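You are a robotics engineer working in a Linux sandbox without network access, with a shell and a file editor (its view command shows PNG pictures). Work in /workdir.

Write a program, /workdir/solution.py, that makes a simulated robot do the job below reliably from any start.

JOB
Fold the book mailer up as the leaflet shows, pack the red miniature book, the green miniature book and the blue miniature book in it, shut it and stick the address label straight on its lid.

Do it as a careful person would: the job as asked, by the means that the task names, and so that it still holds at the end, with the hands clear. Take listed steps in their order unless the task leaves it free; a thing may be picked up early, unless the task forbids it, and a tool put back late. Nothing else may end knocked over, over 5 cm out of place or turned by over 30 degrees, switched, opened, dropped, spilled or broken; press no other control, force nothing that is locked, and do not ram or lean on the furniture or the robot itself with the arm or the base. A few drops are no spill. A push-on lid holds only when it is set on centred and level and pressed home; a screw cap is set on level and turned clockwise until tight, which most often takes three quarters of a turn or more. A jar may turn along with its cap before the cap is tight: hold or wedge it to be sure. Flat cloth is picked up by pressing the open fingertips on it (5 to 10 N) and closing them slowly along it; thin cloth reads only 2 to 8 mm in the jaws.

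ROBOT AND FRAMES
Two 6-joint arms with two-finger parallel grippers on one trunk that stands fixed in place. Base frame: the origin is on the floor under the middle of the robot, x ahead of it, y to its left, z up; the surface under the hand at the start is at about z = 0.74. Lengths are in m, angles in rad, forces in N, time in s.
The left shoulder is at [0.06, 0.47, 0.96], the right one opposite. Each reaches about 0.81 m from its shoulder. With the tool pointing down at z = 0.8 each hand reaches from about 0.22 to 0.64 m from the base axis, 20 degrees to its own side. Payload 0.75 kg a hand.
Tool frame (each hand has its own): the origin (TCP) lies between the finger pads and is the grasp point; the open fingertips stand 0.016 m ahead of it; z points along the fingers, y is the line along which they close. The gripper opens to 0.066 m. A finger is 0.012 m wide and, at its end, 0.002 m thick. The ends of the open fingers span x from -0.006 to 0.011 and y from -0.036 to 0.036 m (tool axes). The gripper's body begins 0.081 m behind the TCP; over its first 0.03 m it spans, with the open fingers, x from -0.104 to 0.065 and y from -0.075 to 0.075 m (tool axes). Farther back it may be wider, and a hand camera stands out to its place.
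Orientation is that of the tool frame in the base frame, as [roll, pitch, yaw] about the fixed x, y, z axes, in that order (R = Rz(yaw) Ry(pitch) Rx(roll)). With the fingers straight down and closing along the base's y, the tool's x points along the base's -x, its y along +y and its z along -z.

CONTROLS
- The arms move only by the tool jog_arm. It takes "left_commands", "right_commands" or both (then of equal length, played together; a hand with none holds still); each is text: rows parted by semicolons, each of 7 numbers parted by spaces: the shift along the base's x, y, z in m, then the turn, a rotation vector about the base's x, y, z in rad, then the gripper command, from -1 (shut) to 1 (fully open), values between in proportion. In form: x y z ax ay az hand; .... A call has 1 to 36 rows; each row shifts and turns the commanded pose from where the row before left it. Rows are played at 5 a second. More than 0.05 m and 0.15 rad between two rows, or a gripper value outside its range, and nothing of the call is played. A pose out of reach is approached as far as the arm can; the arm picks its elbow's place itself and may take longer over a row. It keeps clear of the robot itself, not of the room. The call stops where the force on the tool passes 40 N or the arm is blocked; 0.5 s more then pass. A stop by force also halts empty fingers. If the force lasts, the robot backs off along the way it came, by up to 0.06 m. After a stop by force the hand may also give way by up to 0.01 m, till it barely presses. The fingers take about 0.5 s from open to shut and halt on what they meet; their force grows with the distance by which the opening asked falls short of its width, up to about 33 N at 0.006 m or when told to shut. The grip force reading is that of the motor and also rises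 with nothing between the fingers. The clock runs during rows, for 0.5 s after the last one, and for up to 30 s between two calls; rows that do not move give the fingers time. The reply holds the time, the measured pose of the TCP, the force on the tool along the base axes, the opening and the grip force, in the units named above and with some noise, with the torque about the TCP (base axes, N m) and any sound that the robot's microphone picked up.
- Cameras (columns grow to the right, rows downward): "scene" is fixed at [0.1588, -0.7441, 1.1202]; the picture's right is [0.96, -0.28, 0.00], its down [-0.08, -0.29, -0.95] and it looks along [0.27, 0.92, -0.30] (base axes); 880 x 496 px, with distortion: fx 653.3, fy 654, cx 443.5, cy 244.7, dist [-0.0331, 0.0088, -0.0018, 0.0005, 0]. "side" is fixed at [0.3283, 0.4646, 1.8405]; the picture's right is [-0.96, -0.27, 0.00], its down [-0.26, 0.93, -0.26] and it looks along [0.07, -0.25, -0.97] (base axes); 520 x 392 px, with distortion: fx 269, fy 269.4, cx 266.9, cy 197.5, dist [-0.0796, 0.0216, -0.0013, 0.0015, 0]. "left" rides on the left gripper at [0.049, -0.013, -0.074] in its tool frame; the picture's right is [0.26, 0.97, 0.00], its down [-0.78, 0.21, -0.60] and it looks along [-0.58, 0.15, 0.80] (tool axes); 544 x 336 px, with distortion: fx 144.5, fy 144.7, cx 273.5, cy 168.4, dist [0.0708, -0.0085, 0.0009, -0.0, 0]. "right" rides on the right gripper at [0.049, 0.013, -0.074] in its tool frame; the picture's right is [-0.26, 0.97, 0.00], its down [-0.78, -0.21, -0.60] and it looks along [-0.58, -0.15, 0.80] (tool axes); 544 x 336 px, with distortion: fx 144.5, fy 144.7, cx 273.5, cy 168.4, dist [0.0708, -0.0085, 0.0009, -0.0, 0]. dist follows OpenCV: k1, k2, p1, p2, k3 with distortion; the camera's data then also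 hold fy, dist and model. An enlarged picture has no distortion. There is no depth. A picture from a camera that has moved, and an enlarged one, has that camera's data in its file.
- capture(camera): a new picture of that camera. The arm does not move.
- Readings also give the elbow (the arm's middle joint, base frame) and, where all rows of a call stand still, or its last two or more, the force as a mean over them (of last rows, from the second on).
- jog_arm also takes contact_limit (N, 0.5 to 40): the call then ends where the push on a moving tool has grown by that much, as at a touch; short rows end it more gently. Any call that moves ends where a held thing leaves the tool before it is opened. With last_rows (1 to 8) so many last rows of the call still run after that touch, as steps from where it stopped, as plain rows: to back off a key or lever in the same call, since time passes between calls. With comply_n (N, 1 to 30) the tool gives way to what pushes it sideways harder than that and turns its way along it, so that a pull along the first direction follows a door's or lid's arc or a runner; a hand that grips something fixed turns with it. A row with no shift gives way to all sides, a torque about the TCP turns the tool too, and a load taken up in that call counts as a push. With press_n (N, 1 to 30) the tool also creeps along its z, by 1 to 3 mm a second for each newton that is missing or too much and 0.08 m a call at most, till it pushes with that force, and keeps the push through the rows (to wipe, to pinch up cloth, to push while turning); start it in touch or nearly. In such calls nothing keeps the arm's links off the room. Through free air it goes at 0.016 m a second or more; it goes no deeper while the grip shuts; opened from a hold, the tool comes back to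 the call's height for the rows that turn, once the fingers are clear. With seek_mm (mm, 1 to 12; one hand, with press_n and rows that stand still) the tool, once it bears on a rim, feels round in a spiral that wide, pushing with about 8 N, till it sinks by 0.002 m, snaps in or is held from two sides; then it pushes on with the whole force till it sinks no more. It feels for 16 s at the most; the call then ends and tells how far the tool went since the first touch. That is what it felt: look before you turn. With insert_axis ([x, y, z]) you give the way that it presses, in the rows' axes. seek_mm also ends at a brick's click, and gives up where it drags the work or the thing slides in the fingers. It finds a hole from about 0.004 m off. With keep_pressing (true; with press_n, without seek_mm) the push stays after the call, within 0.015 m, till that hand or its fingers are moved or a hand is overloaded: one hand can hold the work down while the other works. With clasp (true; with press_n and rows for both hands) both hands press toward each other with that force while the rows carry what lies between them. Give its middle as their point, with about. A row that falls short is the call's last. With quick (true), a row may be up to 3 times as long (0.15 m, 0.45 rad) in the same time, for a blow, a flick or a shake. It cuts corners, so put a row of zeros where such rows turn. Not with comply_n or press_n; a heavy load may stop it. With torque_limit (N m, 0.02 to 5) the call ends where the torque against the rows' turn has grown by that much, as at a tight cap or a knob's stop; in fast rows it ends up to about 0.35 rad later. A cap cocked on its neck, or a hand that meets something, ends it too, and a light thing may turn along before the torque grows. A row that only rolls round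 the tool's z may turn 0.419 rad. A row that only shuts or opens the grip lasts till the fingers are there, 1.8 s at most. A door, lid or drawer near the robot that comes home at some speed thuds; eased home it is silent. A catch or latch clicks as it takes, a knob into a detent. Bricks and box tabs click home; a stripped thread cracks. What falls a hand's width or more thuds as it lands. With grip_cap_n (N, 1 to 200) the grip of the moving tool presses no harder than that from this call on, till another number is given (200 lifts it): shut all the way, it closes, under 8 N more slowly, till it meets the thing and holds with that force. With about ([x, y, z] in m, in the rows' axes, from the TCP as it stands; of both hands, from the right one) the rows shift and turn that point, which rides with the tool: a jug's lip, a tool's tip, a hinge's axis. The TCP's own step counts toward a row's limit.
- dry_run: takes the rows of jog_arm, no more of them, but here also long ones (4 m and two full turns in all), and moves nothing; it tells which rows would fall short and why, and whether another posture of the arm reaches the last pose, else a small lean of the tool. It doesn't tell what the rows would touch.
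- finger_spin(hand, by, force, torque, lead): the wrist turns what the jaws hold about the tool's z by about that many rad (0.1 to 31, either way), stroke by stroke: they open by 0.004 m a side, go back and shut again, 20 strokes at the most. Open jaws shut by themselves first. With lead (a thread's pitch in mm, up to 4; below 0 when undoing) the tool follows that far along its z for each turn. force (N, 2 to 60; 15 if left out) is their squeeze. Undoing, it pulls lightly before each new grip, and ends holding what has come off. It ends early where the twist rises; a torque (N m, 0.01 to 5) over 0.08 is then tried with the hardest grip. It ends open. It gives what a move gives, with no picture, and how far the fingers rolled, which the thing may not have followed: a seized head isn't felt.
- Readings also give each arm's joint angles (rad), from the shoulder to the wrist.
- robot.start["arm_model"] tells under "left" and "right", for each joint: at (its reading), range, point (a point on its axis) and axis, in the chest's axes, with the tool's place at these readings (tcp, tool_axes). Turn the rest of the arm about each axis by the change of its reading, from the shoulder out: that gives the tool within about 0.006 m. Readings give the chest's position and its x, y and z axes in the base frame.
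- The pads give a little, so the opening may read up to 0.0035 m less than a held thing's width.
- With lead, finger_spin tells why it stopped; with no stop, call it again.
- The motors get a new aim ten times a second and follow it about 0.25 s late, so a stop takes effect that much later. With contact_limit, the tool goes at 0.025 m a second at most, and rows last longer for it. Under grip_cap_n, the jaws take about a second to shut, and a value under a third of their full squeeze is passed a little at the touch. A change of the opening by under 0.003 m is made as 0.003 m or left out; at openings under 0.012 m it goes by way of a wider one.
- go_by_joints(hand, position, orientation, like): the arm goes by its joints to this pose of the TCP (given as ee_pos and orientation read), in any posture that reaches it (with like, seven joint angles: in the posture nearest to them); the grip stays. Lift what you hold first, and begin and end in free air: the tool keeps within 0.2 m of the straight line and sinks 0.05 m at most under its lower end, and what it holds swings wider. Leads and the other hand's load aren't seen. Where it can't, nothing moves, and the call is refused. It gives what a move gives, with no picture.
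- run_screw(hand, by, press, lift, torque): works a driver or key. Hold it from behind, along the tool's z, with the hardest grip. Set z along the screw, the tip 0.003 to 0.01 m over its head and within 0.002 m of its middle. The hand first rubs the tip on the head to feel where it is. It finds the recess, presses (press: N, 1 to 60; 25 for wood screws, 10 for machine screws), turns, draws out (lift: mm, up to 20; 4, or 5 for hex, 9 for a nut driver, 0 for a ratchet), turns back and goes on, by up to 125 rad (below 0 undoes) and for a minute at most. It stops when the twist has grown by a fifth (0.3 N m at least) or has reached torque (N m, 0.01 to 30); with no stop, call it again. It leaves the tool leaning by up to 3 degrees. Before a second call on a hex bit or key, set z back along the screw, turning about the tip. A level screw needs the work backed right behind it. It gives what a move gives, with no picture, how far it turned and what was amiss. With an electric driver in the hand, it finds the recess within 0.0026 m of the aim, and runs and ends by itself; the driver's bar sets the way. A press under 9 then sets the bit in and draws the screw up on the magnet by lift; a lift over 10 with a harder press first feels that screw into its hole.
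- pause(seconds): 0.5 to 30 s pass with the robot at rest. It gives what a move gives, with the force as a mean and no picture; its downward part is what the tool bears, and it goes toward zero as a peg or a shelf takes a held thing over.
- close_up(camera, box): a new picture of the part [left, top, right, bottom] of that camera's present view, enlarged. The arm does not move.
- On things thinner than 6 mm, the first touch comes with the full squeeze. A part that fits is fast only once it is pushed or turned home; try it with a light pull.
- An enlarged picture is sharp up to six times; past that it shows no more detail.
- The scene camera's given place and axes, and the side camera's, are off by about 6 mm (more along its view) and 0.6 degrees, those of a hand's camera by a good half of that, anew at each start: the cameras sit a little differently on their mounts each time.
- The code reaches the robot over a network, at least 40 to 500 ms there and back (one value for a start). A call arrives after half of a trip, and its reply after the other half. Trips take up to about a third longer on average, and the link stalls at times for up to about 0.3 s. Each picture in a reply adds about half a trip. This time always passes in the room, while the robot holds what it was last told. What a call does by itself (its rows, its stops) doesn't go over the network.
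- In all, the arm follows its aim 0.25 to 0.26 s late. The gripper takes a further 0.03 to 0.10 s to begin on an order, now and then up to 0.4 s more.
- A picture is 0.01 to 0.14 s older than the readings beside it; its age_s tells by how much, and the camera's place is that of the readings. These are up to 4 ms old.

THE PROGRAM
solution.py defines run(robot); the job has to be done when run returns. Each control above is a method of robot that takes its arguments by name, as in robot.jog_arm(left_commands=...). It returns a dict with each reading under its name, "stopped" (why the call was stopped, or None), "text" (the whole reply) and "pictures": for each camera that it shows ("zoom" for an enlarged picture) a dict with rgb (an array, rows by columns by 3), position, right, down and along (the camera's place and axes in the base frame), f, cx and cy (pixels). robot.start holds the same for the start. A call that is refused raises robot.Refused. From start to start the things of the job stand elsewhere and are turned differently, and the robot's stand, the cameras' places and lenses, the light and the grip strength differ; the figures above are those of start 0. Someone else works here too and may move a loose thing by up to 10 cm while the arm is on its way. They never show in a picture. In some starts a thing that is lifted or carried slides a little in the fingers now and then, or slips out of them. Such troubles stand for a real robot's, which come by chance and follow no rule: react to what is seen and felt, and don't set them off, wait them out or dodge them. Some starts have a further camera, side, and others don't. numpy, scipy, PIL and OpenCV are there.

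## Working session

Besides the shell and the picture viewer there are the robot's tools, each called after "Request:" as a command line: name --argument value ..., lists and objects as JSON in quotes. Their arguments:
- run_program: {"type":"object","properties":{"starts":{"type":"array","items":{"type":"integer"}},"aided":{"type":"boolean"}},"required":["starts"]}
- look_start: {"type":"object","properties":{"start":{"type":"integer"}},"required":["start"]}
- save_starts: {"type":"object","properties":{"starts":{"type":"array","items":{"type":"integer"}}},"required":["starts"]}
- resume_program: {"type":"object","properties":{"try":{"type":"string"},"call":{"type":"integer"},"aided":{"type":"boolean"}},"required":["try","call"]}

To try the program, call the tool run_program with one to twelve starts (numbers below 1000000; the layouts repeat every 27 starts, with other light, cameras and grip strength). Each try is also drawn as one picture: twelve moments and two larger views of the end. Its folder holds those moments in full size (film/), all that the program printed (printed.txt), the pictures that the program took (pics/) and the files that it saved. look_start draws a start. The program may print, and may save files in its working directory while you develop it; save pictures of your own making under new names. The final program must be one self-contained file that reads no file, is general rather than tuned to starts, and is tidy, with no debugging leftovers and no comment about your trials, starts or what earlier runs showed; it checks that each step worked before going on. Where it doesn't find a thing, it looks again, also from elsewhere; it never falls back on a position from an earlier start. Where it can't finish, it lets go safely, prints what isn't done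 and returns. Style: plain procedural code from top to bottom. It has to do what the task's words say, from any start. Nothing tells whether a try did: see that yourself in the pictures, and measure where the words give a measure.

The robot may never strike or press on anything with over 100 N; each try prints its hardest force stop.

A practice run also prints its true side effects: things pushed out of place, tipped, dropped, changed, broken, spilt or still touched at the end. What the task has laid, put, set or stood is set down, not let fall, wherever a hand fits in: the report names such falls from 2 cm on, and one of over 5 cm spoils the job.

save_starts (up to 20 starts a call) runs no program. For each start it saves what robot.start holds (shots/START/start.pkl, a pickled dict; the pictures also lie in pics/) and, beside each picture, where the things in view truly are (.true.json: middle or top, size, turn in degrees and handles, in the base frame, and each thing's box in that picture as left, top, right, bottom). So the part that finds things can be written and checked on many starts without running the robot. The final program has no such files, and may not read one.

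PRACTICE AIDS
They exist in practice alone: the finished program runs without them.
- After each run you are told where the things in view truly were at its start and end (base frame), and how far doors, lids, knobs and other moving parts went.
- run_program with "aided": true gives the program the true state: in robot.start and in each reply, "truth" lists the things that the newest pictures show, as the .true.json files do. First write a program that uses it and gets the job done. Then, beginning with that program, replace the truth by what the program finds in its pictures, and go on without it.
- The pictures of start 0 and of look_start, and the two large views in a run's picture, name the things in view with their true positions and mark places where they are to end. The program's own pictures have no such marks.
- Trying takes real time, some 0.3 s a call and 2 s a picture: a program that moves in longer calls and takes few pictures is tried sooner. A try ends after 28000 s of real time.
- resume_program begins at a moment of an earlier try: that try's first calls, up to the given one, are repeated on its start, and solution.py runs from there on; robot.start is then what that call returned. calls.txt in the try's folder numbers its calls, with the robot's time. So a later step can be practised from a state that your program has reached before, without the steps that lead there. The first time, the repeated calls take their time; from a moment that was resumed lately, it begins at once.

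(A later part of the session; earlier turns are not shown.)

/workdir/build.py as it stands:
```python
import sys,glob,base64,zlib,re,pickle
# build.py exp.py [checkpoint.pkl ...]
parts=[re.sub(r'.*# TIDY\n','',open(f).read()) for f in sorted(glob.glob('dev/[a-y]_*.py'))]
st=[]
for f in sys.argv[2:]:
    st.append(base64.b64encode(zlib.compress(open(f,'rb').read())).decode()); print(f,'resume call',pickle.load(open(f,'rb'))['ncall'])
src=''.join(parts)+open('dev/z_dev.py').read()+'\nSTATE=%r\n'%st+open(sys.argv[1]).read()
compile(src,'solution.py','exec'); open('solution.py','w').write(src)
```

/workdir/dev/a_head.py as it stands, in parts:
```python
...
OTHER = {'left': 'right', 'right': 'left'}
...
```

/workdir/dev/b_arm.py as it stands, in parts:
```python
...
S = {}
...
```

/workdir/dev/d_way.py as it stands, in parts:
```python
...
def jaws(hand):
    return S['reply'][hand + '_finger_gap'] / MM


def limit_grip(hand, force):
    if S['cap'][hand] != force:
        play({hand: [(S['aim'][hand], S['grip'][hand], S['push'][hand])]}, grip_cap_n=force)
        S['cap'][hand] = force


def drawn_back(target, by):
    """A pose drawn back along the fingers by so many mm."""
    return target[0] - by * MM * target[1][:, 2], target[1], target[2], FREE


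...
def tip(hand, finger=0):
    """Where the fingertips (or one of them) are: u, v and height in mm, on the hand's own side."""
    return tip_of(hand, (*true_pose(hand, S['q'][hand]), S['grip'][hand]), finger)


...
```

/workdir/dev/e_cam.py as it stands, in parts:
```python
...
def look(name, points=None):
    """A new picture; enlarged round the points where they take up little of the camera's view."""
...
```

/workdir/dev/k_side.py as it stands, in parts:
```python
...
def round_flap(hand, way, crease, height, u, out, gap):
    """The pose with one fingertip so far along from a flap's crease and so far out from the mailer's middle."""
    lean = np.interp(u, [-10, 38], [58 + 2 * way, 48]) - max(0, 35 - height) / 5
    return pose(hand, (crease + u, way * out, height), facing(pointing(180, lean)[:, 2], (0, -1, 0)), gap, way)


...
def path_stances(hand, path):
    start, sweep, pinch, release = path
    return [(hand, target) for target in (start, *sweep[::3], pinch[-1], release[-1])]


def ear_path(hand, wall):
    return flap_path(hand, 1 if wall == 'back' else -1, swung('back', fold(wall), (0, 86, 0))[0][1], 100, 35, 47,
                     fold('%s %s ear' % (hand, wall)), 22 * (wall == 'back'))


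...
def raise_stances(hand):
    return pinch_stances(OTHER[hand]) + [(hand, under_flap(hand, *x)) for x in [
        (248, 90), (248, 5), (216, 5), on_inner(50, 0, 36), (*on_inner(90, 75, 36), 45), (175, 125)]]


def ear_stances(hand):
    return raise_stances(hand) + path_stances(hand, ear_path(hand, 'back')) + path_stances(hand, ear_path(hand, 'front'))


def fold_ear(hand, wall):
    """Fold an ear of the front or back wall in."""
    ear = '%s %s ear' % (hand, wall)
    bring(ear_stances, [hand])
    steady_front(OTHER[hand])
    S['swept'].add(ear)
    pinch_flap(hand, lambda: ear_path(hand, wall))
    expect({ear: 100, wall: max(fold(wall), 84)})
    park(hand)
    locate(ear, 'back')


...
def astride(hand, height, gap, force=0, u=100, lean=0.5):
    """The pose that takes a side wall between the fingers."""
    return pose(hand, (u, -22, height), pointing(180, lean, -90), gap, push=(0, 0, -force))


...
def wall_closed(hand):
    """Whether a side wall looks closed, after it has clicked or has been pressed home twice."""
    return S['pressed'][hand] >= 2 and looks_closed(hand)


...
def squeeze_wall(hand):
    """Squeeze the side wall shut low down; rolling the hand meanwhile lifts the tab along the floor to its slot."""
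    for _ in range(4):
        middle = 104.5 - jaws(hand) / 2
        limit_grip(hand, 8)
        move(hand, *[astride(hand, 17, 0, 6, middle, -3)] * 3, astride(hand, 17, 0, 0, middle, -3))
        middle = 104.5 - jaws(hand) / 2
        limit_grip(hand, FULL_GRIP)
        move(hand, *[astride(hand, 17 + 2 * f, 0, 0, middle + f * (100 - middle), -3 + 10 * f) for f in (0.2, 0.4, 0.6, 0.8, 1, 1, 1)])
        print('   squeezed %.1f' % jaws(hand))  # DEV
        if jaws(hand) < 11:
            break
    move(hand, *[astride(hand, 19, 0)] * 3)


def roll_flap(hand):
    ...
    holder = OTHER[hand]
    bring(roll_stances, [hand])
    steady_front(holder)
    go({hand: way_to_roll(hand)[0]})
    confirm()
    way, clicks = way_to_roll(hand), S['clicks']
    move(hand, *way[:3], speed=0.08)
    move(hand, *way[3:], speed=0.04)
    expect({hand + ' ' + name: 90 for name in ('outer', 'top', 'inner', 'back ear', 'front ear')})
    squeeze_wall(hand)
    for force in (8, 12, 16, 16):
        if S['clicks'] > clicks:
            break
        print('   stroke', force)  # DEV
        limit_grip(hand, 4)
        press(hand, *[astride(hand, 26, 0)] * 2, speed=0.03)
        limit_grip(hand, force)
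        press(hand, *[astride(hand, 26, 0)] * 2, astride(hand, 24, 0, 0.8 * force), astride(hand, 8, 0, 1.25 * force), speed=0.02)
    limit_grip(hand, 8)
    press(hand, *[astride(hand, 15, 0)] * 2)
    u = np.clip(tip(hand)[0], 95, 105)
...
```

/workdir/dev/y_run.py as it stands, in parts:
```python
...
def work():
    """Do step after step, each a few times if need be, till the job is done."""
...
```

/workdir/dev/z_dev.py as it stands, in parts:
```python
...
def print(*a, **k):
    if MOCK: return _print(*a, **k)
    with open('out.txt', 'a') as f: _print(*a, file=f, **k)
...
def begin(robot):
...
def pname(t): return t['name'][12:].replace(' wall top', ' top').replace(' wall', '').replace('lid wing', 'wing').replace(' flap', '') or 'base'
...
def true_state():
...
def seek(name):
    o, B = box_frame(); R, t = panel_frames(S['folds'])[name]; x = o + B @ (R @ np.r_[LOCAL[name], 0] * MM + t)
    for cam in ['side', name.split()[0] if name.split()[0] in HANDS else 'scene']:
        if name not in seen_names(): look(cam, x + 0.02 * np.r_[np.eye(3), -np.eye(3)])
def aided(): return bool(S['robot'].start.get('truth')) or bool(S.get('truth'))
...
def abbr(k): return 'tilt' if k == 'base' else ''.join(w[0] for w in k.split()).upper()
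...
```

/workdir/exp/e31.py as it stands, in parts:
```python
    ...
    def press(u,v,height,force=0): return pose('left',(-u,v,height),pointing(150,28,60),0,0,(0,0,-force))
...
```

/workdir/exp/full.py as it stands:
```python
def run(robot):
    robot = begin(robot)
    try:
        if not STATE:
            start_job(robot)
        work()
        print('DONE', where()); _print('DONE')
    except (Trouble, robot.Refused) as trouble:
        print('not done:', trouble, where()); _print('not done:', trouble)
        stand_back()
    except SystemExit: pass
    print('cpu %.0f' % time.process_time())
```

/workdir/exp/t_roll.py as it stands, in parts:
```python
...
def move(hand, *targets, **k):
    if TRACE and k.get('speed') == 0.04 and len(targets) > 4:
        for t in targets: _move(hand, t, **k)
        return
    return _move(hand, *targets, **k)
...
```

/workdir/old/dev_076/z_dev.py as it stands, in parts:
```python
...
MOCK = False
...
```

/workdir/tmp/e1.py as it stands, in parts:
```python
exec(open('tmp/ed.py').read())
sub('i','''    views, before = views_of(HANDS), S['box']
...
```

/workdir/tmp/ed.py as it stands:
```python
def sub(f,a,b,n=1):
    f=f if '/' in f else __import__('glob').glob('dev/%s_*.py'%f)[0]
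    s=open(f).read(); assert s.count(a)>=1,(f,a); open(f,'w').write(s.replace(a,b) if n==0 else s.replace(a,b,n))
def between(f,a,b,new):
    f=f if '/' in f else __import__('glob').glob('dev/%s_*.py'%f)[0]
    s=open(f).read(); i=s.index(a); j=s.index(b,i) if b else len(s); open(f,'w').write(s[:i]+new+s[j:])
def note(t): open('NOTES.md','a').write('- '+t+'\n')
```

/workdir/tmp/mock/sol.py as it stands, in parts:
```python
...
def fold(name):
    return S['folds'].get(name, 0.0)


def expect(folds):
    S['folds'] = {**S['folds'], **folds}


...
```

```bash
cd /workdir; python3 - <<'EOF'
exec(open('tmp/ed.py').read())
sub('k', '''def ear_stances(hand):
    return raise_stances(hand) + path_stances(hand, ear_path(hand, 'back')) + path_stances(hand, ear_path(hand, 'front'))
''', '''def way_to_lean(hand):
    """Poses that push the back wall out to just short of upright; if it leans inward, the first side wall catches on it."""
    stops = [] if wall_closed(OTHER[hand]) else [(40, 95), (40, 0), (50, 0), (54, 0), (54, 0), (54, 0), (42, 0), (42, 95)]
    return [drawn_back(round_flap(hand, 1, 100, 74, -20, out, 66), back) for out, back in stops]


def ear_stances(hand):
    return (raise_stances(hand) + path_stances(hand, ear_path(hand, 'back')) + path_stances(hand, ear_path(hand, 'front'))
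            + [(hand, target) for target in way_to_lean(hand)[::4]])
''')
sub('k', '''    expect({ear: 100, wall: max(fold(wall), 84)})
''', '''    if wall == 'back' and not wall_closed(OTHER[hand]):
        probe('before lean', hand)  # DEV
        move(hand, *way_to_lean(hand), speed=0.08)
        probe('leant', hand)  # DEV
    expect({ear: 100, wall: max(fold(wall), 86)})
''')
sub('k', '''    expect({hand + ' ' + name: 90 for name in ('outer', 'top', 'inner', 'back ear', 'front ear')})
    squeeze_wall(hand)
''', '''    expect({hand + ' ' + name: 90 for name in ('outer', 'top', 'inner', 'back ear', 'front ear')})
    probe('rolled', hand)  # DEV
    squeeze_wall(hand)
    probe('squeezed', hand)  # DEV
''')
sub('k', '''    limit_grip(hand, 8)
    press(hand, *[astride(hand, 15, 0)] * 2)
''', '''    probe('stroked', hand)  # DEV
    limit_grip(hand, 8)
    press(hand, *[astride(hand, 15, 0)] * 2)
''')
open('dev/z_dev.py', 'a').write('''
def probe(label, hand):
    if MOCK or not aided(): return
    S['truth'] = []; look(hand)
    for c in [hand + ' top', hand + ' inner', 'back']: seek(c)
    T = {pname(t): t['now'] for t in S['truth'] if t['name'].startswith('book mailer') and 'now' in t}
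    print('   ?', label, ' '.join('%s%.1f' % (abbr(k), v) for k, v in sorted(T.items()) if k in ('back', 'front') or k.startswith(hand) and 'wing' not in k), tip(hand).round().astype(int).tolist(), 'g%.1f' % jaws(hand))
''')
EOF
cat > exp/t.py <<'EOF'
def run(robot):
    global STOP
    STOP = lambda name, n: 'left' not in name or n == 2
    robot = begin(robot)
    S['gauge'] = (S['box'].copy(),) * 2; S['truth'] = []; look('side' if 'side' in S['lens'] else 'scene'); S['gauge'] = (S['box'].copy(), true_state()[0])
    try: work()
    except SystemExit: pass
EOF
python3 build.py exp/full.py && python3 mock.py 3 | tail -5; python3 build.py exp/t.py runs/126_start166/ck_171.pkl
```

```text
   label seen [ 8. -0.  0.]
DONE 420,70,-90 B90 F88 LW90 L90 RW90 T90
DONE
cpu 43
time 844.5999999999995
runs/126_start166/ck_171.pkl resume call 171
```

Request:
resume_program --try "126_start166" --call 171 --aided true

```text
start 166: the program ran to its end; ended at 499 s after 78 calls; force stops 0; side effects: none; picture: runs/133_start166/film.png
truly, at the start (base frame, m): book mailer middle [0.381, -0.025, 0.741], turned -89.0 degrees; miniature book middle [0.544, 0.475, 0.76], turned -153.0 degrees; book mailer inside top [0.385, -0.025, 0.743], turned -89.0 degrees; miniature book middle [0.597, 0.381, 0.76], turned -150.0 degrees; miniature book middle [0.651, 0.287, 0.76], turned -147.0 degrees; address label middle [0.383, -0.333, 0.815], turned -123.0 degrees; book mailer front wall middle [0.298, -0.027, 0.741], turned to 0.0 degrees (shut 90.0, open 0.0); book mailer right front ear middle [0.302, -0.149, 0.741], turned to -0.0 degrees (shut 90.0, open 0.0); book mailer right outer wall middle [0.384, -0.16, 0.741], turned to -0.0 degrees (shut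 90.0, open 0.0); book mailer back wall middle [0.464, -0.024, 0.741], turned to -0.0 degrees (shut 90.0, open 0.0); book mailer right wall top middle [0.384, -0.195, 0.741], turned to -0.0 degrees (shut 90.0, open 0.0); book mailer right back ear middle [0.465, -0.146, 0.741], turned to 0.0 degrees (shut 90.0, open 0.0); book mailer left front ear middle [0.297, 0.096, 0.741], turned to -0.0 degrees (shut 90.0, open 0.0); book mailer left outer wall middle [0.379, 0.11, 0.741], turned to -0.0 degrees (shut 90.0, open 0.0); book mailer left inner wall middle [0.378, 0.179, 0.741], turned to -0.0 degrees (shut 90.0, open 0.0); book mailer right inner wall middle [0.385, -0.229, 0.741], turned to -0.0 degrees (shut 90.0, open 0.0)
truly, at the end (base frame, m): book mailer middle [0.401, 0.001, 0.741], turned -91.0 degrees; miniature book middle [0.544, 0.475, 0.76], turned -153.0 degrees; book mailer inside top [0.405, 0.001, 0.743], turned -91.0 degrees; miniature book middle [0.597, 0.381, 0.76], turned -150.0 degrees; miniature book middle [0.651, 0.287, 0.76], turned -147.0 degrees; address label middle [0.383, -0.333, 0.815], turned -123.0 degrees; book mailer left lid wing middle [0.467, 0.114, 0.853], turned to -11.0 degrees (shut 90.0, open 0.0); book mailer right lid wing middle [0.465, -0.115, 0.853], turned to -17.4 degrees (shut 90.0, open 0.0); book mailer left wall top middle [0.404, 0.101, 0.804], turned to 94.3 degrees (shut 90.0, open 0.0); book mailer left outer wall middle [0.404, 0.104, 0.773], turned to 89.6 degrees (shut 90.0, open 0.0); book mailer left front ear middle [0.374, 0.101, 0.772], turned to 90.0 degrees (shut 90.0, open 0.0); book mailer right front ear middle [0.332, -0.115, 0.771], turned to -39.0 degrees (shut 90.0, open 0.0); book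 mailer left inner wall middle [0.403, 0.097, 0.773], turned to 85.1 degrees (shut 90.0, open 0.0); book mailer right inner wall middle [0.397, -0.203, 0.742], turned to -0.0 degrees (shut 90.0, open 0.0); book mailer left back ear middle [0.433, 0.1, 0.772], turned to 90.0 degrees (shut 90.0, open 0.0); book mailer right wall top middle [0.398, -0.169, 0.742], turned to 0.1 degrees (shut 90.0, open 0.0)
truly, parts that move: book mailer front wall turns from 90 (shut) to 0 (open) degrees: 0 at the start, 0 to 160.6 on the way, 88.3 at the end; book mailer right front ear turns from 90 (shut) to 0 (open) degrees: -0 at the start, -76.2 to -0 on the way, -39 at the end; book mailer right outer wall turns from 90 (shut) to 0 (open) degrees: -0 at the start, -0.1 to 1.1 on the way, 0.4 at the end; book mailer back wall turns from 90 (shut) to 0 (open) degrees: -0 at the start, -0 to 92.6 on the way, 88.7 at the end; book mailer right wall top turns from 90 (shut) to 0 (open) degrees: -0 at the start, -0 to 0.2 on the way, 0.1 at the end; book mailer right back ear turns from 90 (shut) to 0 (open) degrees: 0 at the start, -70.8 to 0 on the way, -34.1 at the end; book mailer left front ear turns from 90 (shut) to 0 (open) degrees: -0 at the start, -76.2 to 172 on the way, 90 at the end; book mailer left outer wall turns from 90 (shut) to 0 (open) degrees: -0 at the start, -0 to 90.7 on the way, 89.6 at the end
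```

```bash
cd /workdir; cat runs/133_start166/out.txt | grep -v misfit | cut -c1-200; python3 build.py exp/t.py runs/126_start167/ck_161.pkl
```

```text
>> fold the left back ear in [172, 338s] 361,-1,-90 B85 F88 LBE-42 LFE-40 LW-17 L-4 RBE-40 RFE-39 RW-13
   plan ear_stances left 27 [400.  -0. -90.]
    ~ 176 fold_ear/bring m[1,0,0] n224 s0.77 tilt1 | e[0,-1,0] 
   plan ear_stances left 28 None
    ~ 182 fold_ear/pinch_flap/c m[-1,-1,0] n73 s0.74  | e[-1,-1,0] 
   ? before lean B92.6 F88.3 LBE101.0 LFE-40.7 LI0.4 LO0.3 LT-0.4 [162, 23, 78] g56.1
   ? leant B86.9 F88.4 LBE101.0 [163, 74, 120] g64.2
    ~ 195 fold_ear m[-3,-1,0] n203 s0.71 LBE96 B88 | e[-2,-2,0] LW=-11(-6)
>> fold the left front ear in [195, 382s] 398,2,-90 B88 F89 LBE96 LFE-38 LW-17 L-5 RBE-39 RFE-39 RW-13
   plan ear_stances left 26 None
    ~ 201 fold_ear/pinch_flap/c m[2,1,0] n94 s0.91  | e[0,-1,0] 
    ~ 207 fold_ear m[1,4,-2] n203 s0.71 LFE99 B88 | e[-2,-2,0] 
>> raise the left wall [207, 410s] 403,0,-92 B88 F88 LBE96 LFE99 LW-17 L-5 RBE-40 RFE-39 RW-13
   plan raise_stances left 31 None
    ~ 210 raise_flap/c m[0,1,0] n191 s0.94  | e[-2,-1,0] 
    ~ 218 raise_flap m[2,2,0] n179 s0.67 LO47 LT26 LI0 LW-8 | e[-1,-1,0] 
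>> roll the left wall in [218, 436s] 406,-2,-92 B86 F88 LBE96 LFE98 LO47 LT26 LW-8 RBE-38 RFE-39 RW-13
   plan roll_stances left 20 None
    ~ 221 roll_flap/c m[0,-1,0] n111 s0.71  | e[-1,-1,0] 
   ? rolled B86.5 F87.4 LBE93.1 LFE92.7 LI55.3 LO90.3 LT98.1 [92, -19, 31] g26.4
   squeezed 9.3
   ? squeezed B86.6 F87.3 LBE89.5 LFE89.5 LI101.9 LO89.8 LT78.4 [100, -19, 24] g8.4
   stroke 8
   TEXT 234 ['heard: click']
   ? stroked B88.3 F87.2 LBE89.4 LFE89.4 LI97.2 LO89.6 LT83.1 [101, -21, 8] g9.3
   top pressed 101.7043773467726 [101.6 -20.   64.6]
    ~ 249 roll_flap m[-4,-6,2] n398 s0.76 B86 | e[-3,-5,1] 
>> fold the right back ear in [249, 497s] 399,2,-90 B86 F91 LW-8 RBE-36 RFE-37 RW-13
runs/126_start167/ck_161.pkl resume call 161
```

Request:
resume_program --try "126_start167" --call 161 --aided true

```text
start 167: the program ran to its end; ended at 453 s after 93 calls; force stops 0; side effects: none; picture: runs/134_start167/film.png
truly, at the start (base frame, m): book mailer middle [0.307, 0.048, 0.741], turned -121.0 degrees; miniature book middle [0.54, 0.433, 0.76], turned 91.0 degrees; book mailer inside top [0.311, 0.046, 0.743], turned -121.0 degrees; miniature book middle [0.432, 0.426, 0.76], turned 94.0 degrees; miniature book middle [0.324, 0.42, 0.76], turned 97.0 degrees; address label middle [0.324, -0.312, 0.815], turned -63.0 degrees; book mailer back wall middle [0.379, 0.006, 0.741], turned to -0.0 degrees (shut 90.0, open 0.0); book board middle [0.432, 0.426, 0.746], turned 94.0 degrees; book mailer lid middle [0.449, -0.036, 0.741], turned to -0.0 degrees (shut 90.0, open 0.0); book mailer right back ear middle [0.315, -0.099, 0.741], turned to 0.0 degrees (shut 90.0, open 0.0); book mailer left back ear middle [0.44, 0.112, 0.741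], turned to 0.0 degrees (shut 90.0, open 0.0); book mailer front wall middle [0.236, 0.09, 0.741], turned to 0.0 degrees (shut 90.0, open 0.0); book mailer right outer wall middle [0.238, -0.068, 0.741], turned to -0.0 degrees (shut 90.0, open 0.0); book mailer left outer wall middle [0.376, 0.164, 0.741], turned to -0.0 degrees (shut 90.0, open 0.0); book mailer right lid wing middle [0.39, -0.135, 0.741], turned to 0.0 degrees (shut 90.0, open 0.0); book mailer left lid wing middle [0.507, 0.063, 0.741], turned to 0.0 degrees (shut 90.0, open 0.0)
truly, at the end (base frame, m): book mailer middle [0.418, 0.04, 0.741], turned -85.0 degrees; miniature book middle [0.54, 0.433, 0.76], turned 91.0 degrees; book mailer inside top [0.422, 0.041, 0.743], turned -85.0 degrees; miniature book middle [0.432, 0.426, 0.76], turned 94.0 degrees; miniature book middle [0.324, 0.42, 0.76], turned 97.0 degrees; address label middle [0.324, -0.312, 0.815], turned -63.0 degrees; book mailer right lid wing middle [0.488, -0.069, 0.854], turned to -0.8 degrees (shut 90.0, open 0.0); book mailer left lid wing middle [0.473, 0.16, 0.853], turned to -15.2 degrees (shut 90.0, open 0.0); book mailer left wall top middle [0.409, 0.14, 0.805], turned to 82.9 degrees (shut 90.0, open 0.0); book mailer left outer wall middle [0.409, 0.144, 0.773], turned to 89.6 degrees (shut 90.0, open 0.0); book mailer right front ear middle [0.362, -0.083, 0.771], turned to -38.2 degrees (shut 90.0, open 0.0); book mailer left front ear middle [0.38, 0.138, 0.772], turned to 89.4 degrees (shut 90.0, open 0.0); book mailer right inner wall middle [0.436, -0.163, 0.743], turned to 0.4 degrees (shut 90.0, open 0.0); book mailer left inner wall middle [0.41, 0.137, 0.775], turned to 96.4 degrees (shut 90.0, open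 0.0); book mailer right wall top middle [0.433, -0.129, 0.742], turned to -0.4 degrees (shut 90.0, open 0.0); label feeder middle [0.363, -0.292, 0.777], turned -63.0 degrees
truly, parts that move: book mailer back wall turns from 90 (shut) to 0 (open) degrees: -0 at the start, -0 to 92.6 on the way, 88.6 at the end; book mailer lid turns from 90 (shut) to 0 (open) degrees: -0 at the start, -20.7 to 2.6 on the way, -6 at the end; book mailer right back ear turns from 90 (shut) to 0 (open) degrees: 0 at the start, -56.1 to 0.1 on the way, -38.3 at the end; book mailer left back ear turns from 90 (shut) to 0 (open) degrees: 0 at the start, -73.9 to 172 on the way, 89.4 at the end; book mailer front wall turns from 90 (shut) to 0 (open) degrees: 0 at the start, 0 to 160.1 on the way, 88.2 at the end; book mailer right outer wall turns from 90 (shut) to 0 (open) degrees: -0 at the start, -0 to 0.7 on the way, 0.6 at the end; book mailer left outer wall turns from 90 (shut) to 0 (open) degrees: -0 at the start, -0 to 90.4 on the way, 89.6 at the end; book mailer right lid wing turns from 90 (shut) to 0 (open) degrees: 0 at the start, -0.9 to 0.1 on the way, -0.8 at the end
```

```bash
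cd /workdir; cat runs/134_start167/out.txt | grep -v misfit | cut -c1-200
```

```text
>> fold the left back ear in [162, 286s] 406,72,-86 B80 F82 LBE-32 LFE-39 LW-13 L-6 RBE-43 RFE-38
   plan ear_stances left 20 [410.  50. -90.]
    ~ 167 ing/carry/steady_front/c m[1,-1,0] n285 s0.75  | e[1,-1,0] 
    ~ 174 fold_ear/bring m[0,-1,0] n243 s0.80 tilt0 | e[1,0,0] 
   plan ear_stances left 20 None
    ~ 179 fold_ear/pinch_flap/c m[-1,-1,0] n99 s0.82  | e[1,0,0] LBE=-39(+7)
   ? before lean B92.6 F87.8 LBE92.0 LFE-36.3 LI-0.0 LO0.4 LT0.1 [162, 23, 78] g56.2
   ? leant B86.8 F87.7 LBE92.0 [164, 73, 121] g64.4
    ~ 192 fold_ear m[0,1,1] n240 s0.79 LBE88 B87 | e[1,1,0] 
>> fold the left front ear in [192, 337s] 409,50,-89 B87 F89 LBE88 LFE-35 LW-12 L-6 RBE-43 RFE-38
   plan ear_stances left 20 None
    ~ 198 fold_ear/pinch_flap/c m[0,0,0] n95 s0.82  | e[2,1,0] 
    ~ 204 fold_ear m[2,3,-2] n227 s0.80 LFE91 B86 | e[1,1,0] 
>> raise the left wall [204, 360s] 413,48,-92 B86 F87 LBE88 LFE91 LW-12 L-5 RBE-43 RFE-38
   plan raise_stances left 21 None
    ~ 207 raise_flap/c m[-1,0,0] n205 s0.91  | e[0,1,0] 
    ~ 215 raise_flap m[6,5,-1] n174 s0.76 LO46 LT26 LI-0 LW-15 | e[3,1,0] 
>> roll the left wall in [215, 385s] 418,42,-93 B86 F87 LBE88 LFE91 LO46 LT26 LW-15 L-4 RBE-42 RFE-38
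   plan roll_stances left 21 [420.  40. -85.]
    ~ 220 roll_flap/bring m[3,1,0] n195 s0.76 tilt0 | e[4,2,0] 
   plan roll_stances left 18 None
    ~ 223 roll_flap/c m[-2,-1,0] n132 s0.85  | e[1,1,0] 
   ? rolled B86.5 F88.5 LBE91.1 LFE91.5 LI53.1 LO90.4 LT98.5 [93, -17, 33] g26.3
   squeezed 9.4
   ? squeezed B86.5 F88.1 LBE89.5 LFE89.5 LI102.4 LO89.7 LT77.9 [100, -17, 29] g8.3
   stroke 8
   TEXT 237 ['heard: click']
   ? stroked B88.0 F87.5 LBE89.5 LFE89.4 LI99.0 LO89.7 LT81.4 [100, -16, 18] g9.4
   top pressed 101.63691774974262 [102.2 -21.8  65.1]
    ~ 254 roll_flap m[-1,3,1] n404 s0.73 B86 | e[0,-1,0] 
>> bend the right wing back [254, 452s] 423,40,-85 B86 F90 LW-14 RBE-41 RFE-36
```

```bash
cd /workdir; python3 - <<'EOF'
exec(open('tmp/ed.py').read())
note("run133/134: way_to_lean sets B=87 -> top 98 after roll, both latch. CONFIRMED. crease rest = 0.55*peak angle")
import glob,re
for d in sorted(glob.glob('runs/126_*')+glob.glob('runs/118_*')+glob.glob('runs/116_*')):
    t=open(d+'/out.txt').read()
    out=[d[5:]]
    for m in re.finditer(r'>> roll the (\w+) wall in( #\d)? \[.*?\] \S+ (B\d+ F\d+).*?\n(.*?)(?=>>|not done)', t, re.S):
        out.append('%s%s %s sq%s st%d c%d' % (m[1][0], m[2] or '', m[3], '/'.join(re.findall(r'squeezed (\S+)', m[4])), m[4].count('stroke'), m[4].count('click')))
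    print(' | '.join(out[:3]), ' retries:', [x for x in re.findall(r'>> (.*?) #\d', t) if 'roll' not in x], 'stops', t.count('STOP'))
EOF
```

```text
116_start129 | l B89 F87 sq9.4 st1 c1 | r B91 F90 sq9.3 st1 c1  retries: ['raise the front wall', 'fold the right wing in'] stops 0
116_start135 | l B89 F88 sq9.3 st1 c1 | r B90 F89 sq9.6 st1 c1  retries: [] stops 0
116_start136 | l B86 F87 sq9.2 st4 c0 | l #2 B84 F89 sq9.2 st4 c0  retries: ['raise the left wall', 'raise the left wall', 'raise the left wall', 'raise the left wall'] stops 7
116_start137 | l B85 F87 sq9.5 st1 c1 | r B90 F89 sq9.5 st1 c1  retries: ['pack the red book'] stops 0
116_start138 | l B85 F88 sq9.4 st1 c1 | r B90 F89 sq9.5 st1 c1  retries: [] stops 0
116_start140 | l B90 F87 sq9.3 st1 c1 | r B91 F89 sq9.4 st1 c1  retries: [] stops 0
116_start141 | l B86 F88 sq9.4 st1 c1 | r B89 F89 sq9.4 st1 c1  retries: [] stops 0
116_start143 | l B87 F88 sq9.6 st1 c1 | r B90 F90 sq9.4 st1 c1  retries: [] stops 0
116_start145 | l B86 F88 sq9.4 st1 c1 | r B92 F88 sq9.7 st1 c1  retries: [] stops 0
116_start147 | l B88 F88 sq9.5 st1 c1 | r B89 F89 sq9.5 st1 c1  retries: [] stops 0
116_start149 | l B88 F87 sq9.4 st1 c1 | r B90 F90 sq9.4 st1 c1  retries: [] stops 0
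116_start151 | l B87 F87 sq9.6 st1 c1 | r B90 F89 sq9.6 st1 c1  retries: [] stops 0
118_start136 | l B89 F86 sq9.4 st1 c1 | r B89 F89 sq9.7 st1 c1  retries: [] stops 1
118_start152 | l B82 F87 sq9.2 st4 c0 | l #2 B81 F89 sq9.0 st4 c0  retries: ['crease the back wall'] stops 3
118_start153 | l B88 F87 sq9.5 st2 c1 | r B92 F89 sq9.1 st1 c1  retries: [] stops 0
118_start154 | l B86 F87 sq9.6 st1 c1 | r B90 F89 sq9.8 st1 c1  retries: ['crease the back wall'] stops 0
118_start155 | l B86 F86 sq9.4 st1 c1 | r B90 F90 sq9.9 st1 c1  retries: ['fold the left wing in'] stops 0
118_start156 | l B90 F88 sq9.4 st1 c1 | r B90 F89 sq9.4 st1 c1  retries: [] stops 1
118_start157 | l B85 F89 sq9.4 st1 c1 | r B92 F89 sq9.4 st1 c1  retries: [] stops 0
118_start158 | l B88 F87 sq10.1 st1 c1 | r B90 F89 sq9.5 st1 c1  retries: ['fold the right wing in'] stops 0
118_start159 | l B88 F87 sq9.4 st1 c1 | r B89 F90 sq9.5 st1 c1  retries: [] stops 0
118_start160 | l B86 F88 sq9.3 st1 c1 | r B91 F89 sq9.6 st1 c1  retries: [] stops 0
118_start161 | l B87 F88 sq9.2 st1 c1 | r B89 F90 sq9.2 st1 c1  retries: [] stops 0
118_start63 | l B86 F88 sq9.3 st1 c1 | r B90 F88 sq9.3 st1 c1  retries: [] stops 0
126_start152 | l B90 F87 sq9.8 st1 c1 | r B90 F90 sq9.8 st1 c1  retries: ['fold the right wing in'] stops 0
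126_start162 | l B92 F87 sq9.5 st1 c1 | r B89 F89 sq9.5 st1 c1  retries: [] stops 0
126_start163 | l B88 F88 sq9.5 st1 c1 | r B90 F89 sq9.5 st1 c1  retries: [] stops 0
126_start164 | l B87 F88 sq9.4 st1 c1 | r B90 F89 sq9.5 st1 c1  retries: ['fold the left wing in'] stops 0
126_start165 | l B91 F88 sq12.0/9.6 st1 c1 | r B89 F89 sq9.9 st1 c1  retries: ['pack the blue book'] stops 0
126_start166 | l B91 F88 sq9.0 st4 c0 | l #2 B89 F88 sq9.0 st4 c0  retries: [] stops 0
126_start167 | l B90 F87 sq9.4 st4 c0 | l #2 B89 F89 sq9.0 st4 c0  retries: [] stops 1
126_start168 | l B89 F89 sq9.7 st1 c1 | r B90 F89 sq9.7 st1 c1  retries: [] stops 0
126_start169 | l B91 F88 sq9.5 st1 c1 | r B91 F90 sq9.5 st1 c1  retries: [] stops 0
126_start170 | l B90 F88 sq9.7 st1 c1 | r B89 F91 sq9.6 st1 c1  retries: [] stops 0
126_start171 | l B92 F88 sq9.7 st1 c1 | r B90 F89 sq9.4 st1 c1  retries: ['fold the right front ear in'] stops 0
126_start172 | l B90 F88 sq9.5 st1 c1 | r B88 F91 sq9.5 st1 c1  retries: [] stops 0
```

```bash
cd /workdir; python3 build.py exp/full.py
```

```text
(no output)
```

Request:
run_program --starts '[173,174,175,176,177,178,179,180,181,182,183,184]' --aided true

```text
start 173: the program ran to its end; ended at 1182 s after 654 calls; force stops 1, the hardest at 40 N; side effects: none; picture: runs/135_start173/film.png
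truly, at the start (base frame, m): book mailer middle [0.377, 0.075, 0.741], turned -116.0 degrees; miniature book middle [0.57, 0.324, 0.76], turned 8.0 degrees; book mailer inside top [0.38, 0.073, 0.743], turned -116.0 degrees; miniature book middle [0.549, 0.43, 0.76], turned 11.0 degrees; miniature book middle [0.528, 0.535, 0.76], turned 14.0 degrees; address label middle [0.378, -0.344, 0.815], turned -87.0 degrees; book mailer right front ear middle [0.25, 0.0, 0.741], turned to -0.0 degrees (shut 90.0, open 0.0); book mailer right outer wall middle [0.318, -0.047, 0.741], turned to -0.0 degrees (shut 90.0, open 0.0); book mailer right wall top middle [0.303, -0.078, 0.741], turned to -0.0 degrees (shut 90.0, open 0.0); book mailer right inner wall middle [0.289, -0.109, 0.741], turned to -0.0 degrees (shut 90.0, open 0.0); book mailer front wall middle [0.302, 0.111, 0.741], turned to 0.0 degrees (shut 90.0, open 0.0); book mailer right back ear middle [0.397, -0.071, 0.741], turned to 0.0 degrees (shut 90.0, open 0.0); book mailer back wall middle [0.452, 0.039, 0.741], turned to -0.0 degrees (shut 90.0, open 0.0); book mailer right lid wing middle [0.475, -0.1, 0.741], turned to 0.0 degrees (shut 90.0, open 0.0); book mailer left front ear middle [0.356, 0.221, 0.741], turned to -0.0 degrees (shut 90.0, open 0.0); book mailer lid middle [0.525, 0.004, 0.741], turned to -0.0 degrees (shut 90.0, open 0.0)
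truly, at the end (base frame, m): book mailer middle [0.379, 0.071, 0.741], turned -83.0 degrees; miniature book middle [0.388, 0.012, 0.751], turned -84.0 degrees; miniature book middle [0.377, 0.134, 0.751], turned -86.0 degrees; miniature book middle [0.381, 0.068, 0.751], turned -84.0 degrees; address label middle [0.377, 0.063, 0.804], turned -74.0 degrees; book mailer right wall top middle [0.392, -0.028, 0.804], turned to 94.6 degrees (shut 90.0, open 0.0); book mailer left wall top middle [0.366, 0.171, 0.804], turned to 94.5 degrees (shut 90.0, open 0.0); book mailer right lid wing middle [0.393, -0.02, 0.779], turned to 89.0 degrees (shut 90.0, open 0.0); book mailer right outer wall middle [0.393, -0.031, 0.773], turned to 89.6 degrees (shut 90.0, open 0.0); book mailer right front ear middle [0.363, -0.032, 0.772], turned to 89.5 degrees (shut 90.0, open 0.0); book mailer right inner wall middle [0.392, -0.024, 0.773], turned to 84.7 degrees (shut 90.0, open 0.0); book mailer left outer wall middle [0.366, 0.174, 0.773], turned to 89.6 degrees (shut 90.0, open 0.0); book mailer left lid wing middle [0.369, 0.163, 0.779], turned to 89.1 degrees (shut 90.0, open 0.0); book mailer left front ear middle [0.337, 0.167, 0.772], turned to 89.4 degrees (shut 90.0, open 0.0); book mailer right back ear middle [0.42, -0.024, 0.771], turned to 89.5 degrees (shut 90.0, open 0.0); book mailer left inner wall middle [0.367, 0.167, 0.773], turned to 84.8 degrees (shut 90.0, open 0.0)
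truly, parts that move: book mailer right front ear turns from 90 (shut) to 0 (open) degrees: -0 at the start, -73.9 to 172 on the way, 89.5 at the end; book mailer right outer wall turns from 90 (shut) to 0 (open) degrees: -0 at the start, -0.7 to 90.5 on the way, 89.6 at the end; book mailer right wall top turns from 90 (shut) to 0 (open) degrees: -0 at the start, -0.4 to 98.9 on the way, 94.6 at the end; book mailer right inner wall turns from 90 (shut) to 0 (open) degrees: -0 at the start, -0 to 112 on the way, 84.7 at the end; book mailer front wall turns from 90 (shut) to 0 (open) degrees: 0 at the start, 0 to 159.9 on the way, 89.2 at the end; book mailer right back ear turns from 90 (shut) to 0 (open) degrees: 0 at the start, -41.4 to 172 on the way, 89.5 at the end; book mailer back wall turns from 90 (shut) to 0 (open) degrees: -0 at the start, -0 to 124.4 on the way, 91.2 at the end; book mailer right lid wing turns from 90 (shut) to 0 (open) degrees: 0 at the start, -15.1 to 172 on the way, 89 at the end
DONE

start 174: the program ran to its end; ended at 1386 s after 759 calls; force stops 0; side effects: none; picture: runs/135_start174/film.png
truly, at the start (base frame, m): book mailer middle [0.306, -0.029, 0.741], turned -104.0 degrees; miniature book middle [0.358, 0.368, 0.76], turned -66.0 degrees; book mailer inside top [0.31, -0.029, 0.743], turned -104.0 degrees; miniature book middle [0.454, 0.417, 0.76], turned -63.0 degrees; miniature book middle [0.549, 0.467, 0.76], turned -60.0 degrees; address label middle [0.257, -0.362, 0.815], turned -73.0 degrees; book board middle [0.454, 0.417, 0.746], turned -63.0 degrees; book mailer left inner wall middle [0.356, 0.169, 0.741], turned to -0.0 degrees (shut 90.0, open 0.0); book mailer front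 wall middle [0.226, -0.009, 0.741], turned to 0.0 degrees (shut 90.0, open 0.0); book mailer left wall top middle [0.347, 0.136, 0.741], turned to -0.0 degrees (shut 90.0, open 0.0); book mailer back wall middle [0.387, -0.049, 0.741], turned to -0.0 degrees (shut 90.0, open 0.0); book mailer right outer wall middle [0.274, -0.16, 0.741], turned to -0.0 degrees (shut 90.0, open 0.0); book mailer right front ear middle [0.198, -0.128, 0.741], turned to -0.0 degrees (shut 90.0, open 0.0); book mailer left front ear middle [0.257, 0.11, 0.741], turned to -0.0 degrees (shut 90.0, open 0.0); book mailer left outer wall middle [0.339, 0.103, 0.741], turned to -0.0 degrees (shut 90.0, open 0.0); book mailer right back ear middle [0.356, -0.167, 0.741], turned to 0.0 degrees (shut 90.0, open 0.0)
truly, at the end (base frame, m): book mailer middle [0.367, 0.021, 0.741], turned -90.0 degrees; miniature book middle [0.374, -0.038, 0.751], turned 91.0 degrees; book mailer inside top [0.371, 0.021, 0.743], turned -90.0 degrees; miniature book middle [0.371, 0.075, 0.751], turned 88.0 degrees; miniature book middle [0.366, 0.02, 0.751], turned 89.0 degrees; address label middle [0.365, 0.014, 0.804], turned -92.0 degrees; book mailer right wall top middle [0.367, -0.079, 0.804], turned to 92.0 degrees (shut 90.0, open 0.0); book mailer left wall top middle [0.368, 0.121, 0.804], turned to 94.6 degrees (shut 90.0, open 0.0); book mailer right outer wall middle [0.367, -0.083, 0.773], turned to 89.6 degrees (shut 90.0, open 0.0); book mailer right lid wing middle [0.368, -0.071, 0.779], turned to 90.4 degrees (shut 90.0, open 0.0); book mailer right front ear middle [0.337, -0.079, 0.772], turned to 89.5 degrees (shut 90.0, open 0.0); book mailer right inner wall middle [0.367, -0.076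, 0.774], turned to 87.4 degrees (shut 90.0, open 0.0); book mailer left outer wall middle [0.368, 0.124, 0.773], turned to 89.6 degrees (shut 90.0, open 0.0); book mailer left lid wing middle [0.369, 0.113, 0.779], turned to 89.0 degrees (shut 90.0, open 0.0); book mailer left front ear middle [0.338, 0.121, 0.772], turned to 89.5 degrees (shut 90.0, open 0.0); book mailer left inner wall middle [0.368, 0.117, 0.773], turned to 84.7 degrees (shut 90.0, open 0.0)
truly, parts that move: book mailer left inner wall turns from 90 (shut) to 0 (open) degrees: -0 at the start, -0 to 110.1 on the way, 84.7 at the end; book mailer front wall turns from 90 (shut) to 0 (open) degrees: 0 at the start, 0 to 160.6 on the way, 89.2 at the end; book mailer left wall top turns from 90 (shut) to 0 (open) degrees: -0 at the start, -0.4 to 94.9 on the way, 94.6 at the end; book mailer back wall turns from 90 (shut) to 0 (open) degrees: -0 at the start, -0 to 92.4 on the way, 91.2 at the end; book mailer right outer wall turns from 90 (shut) to 0 (open) degrees: -0 at the start, -0.3 to 90.5 on the way, 89.6 at the end; book mailer right front ear turns from 90 (shut) to 0 (open) degrees: -0 at the start, -76.3 to 172 on the way, 89.5 at the end; book mailer left front ear turns from 90 (shut) to 0 (open) degrees: -0 at the start, -76.3 to 172 on the way, 89.5 at the end; book mailer left outer wall turns from 90 (shut) to 0 (open) degrees: -0 at the start, -0.7 to 90.7 on the way, 89.6 at the end
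DONE

start 175: the program ran to its end; ended at 1186 s after 685 calls; force stops 0; side effects: none; picture: runs/135_start175/film.png
truly, at the start (base frame, m): book mailer middle [0.323, 0.078, 0.741], turned -74.0 degrees; miniature book middle [0.571, 0.569, 0.76], turned 129.0 degrees; book mailer inside top [0.327, 0.079, 0.743], turned -74.0 degrees; miniature book middle [0.491, 0.497, 0.76], turned 132.0 degrees; miniature book middle [0.411, 0.425, 0.76], turned 135.0 degrees; address label middle [0.304, -0.296, 0.815], turned -56.0 degrees; book mailer right outer wall middle [0.36, -0.052, 0.741], turned to -0.0 degrees (shut 90.0, open 0.0); book mailer right back ear middle [0.435, -0.017, 0.741], turned to 0.0 degrees (shut 90.0, open 0.0); book mailer right wall top middle [0.37, -0.085, 0.741], turned to -0.0 degrees (shut 90.0, open 0.0); book mailer right front ear middle [0.279, -0.062, 0.741], turned to -0.0 degrees (shut 90.0, open 0.0); book mailer back wall middle [0.403, 0.101, 0.741], turned to -0.0 degrees (shut 90.0, open 0.0); book mailer front wall middle [0.243, 0.055, 0.741], turned to 0.0 degrees (shut 90.0, open 0.0); book mailer right inner wall middle [0.38, -0.118, 0.741], turned to -0.0 degrees (shut 90.0, open 0.0); book mailer right lid wing middle [0.513, 0.013, 0.741], turned to 0.0 degrees (shut 90.0, open 0.0); book mailer lid middle [0.481, 0.124, 0.741], turned to -0.0 degrees (shut 90.0, open 0.0); book board middle [0.491, 0.497, 0.746], turned 132.0 degrees
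truly, at the end (base frame, m): book mailer middle [0.364, 0.093, 0.741], turned -91.0 degrees; miniature book middle [0.365, 0.036, 0.751], turned 88.0 degrees; book mailer inside top [0.368, 0.093, 0.743], turned -91.0 degrees; miniature book middle [0.373, 0.145, 0.751], turned -94.0 degrees; miniature book middle [0.367, 0.091, 0.751], turned -94.0 degrees; address label middle [0.36, 0.087, 0.804], turned -91.0 degrees; book mailer right wall top middle [0.363, -0.007, 0.804], turned to 92.2 degrees (shut 90.0, open 0.0); book mailer left wall top middle [0.365, 0.194, 0.805], turned to 87.5 degrees (shut 90.0, open 0.0); book mailer right outer wall middle [0.363, -0.01, 0.773], turned to 89.6 degrees (shut 90.0, open 0.0); book mailer right lid wing middle [0.364, 0.001, 0.779], turned to 89.1 degrees (shut 90.0, open 0.0); book mailer right front ear middle [0.333, -0.006, 0.772], turned to 89.4 degrees (shut 90.0, open 0.0); book mailer right inner wall middle [0.363, -0.003, 0.774], turned to 87.2 degrees (shut 90.0, open 0.0); book mailer left outer wall middle [0.365, 0.197, 0.773], turned to 89.6 degrees (shut 90.0, open 0.0); book mailer left lid wing middle [0.366, 0.186, 0.779], turned to 89.1 degrees (shut 90.0, open 0.0); book mailer left front ear middle [0.336, 0.194, 0.772], turned to 89.5 degrees (shut 90.0, open 0.0); book mailer left inner wall middle [0.365, 0.19, 0.774], turned to 91.9 degrees (shut 90.0, open 0.0)
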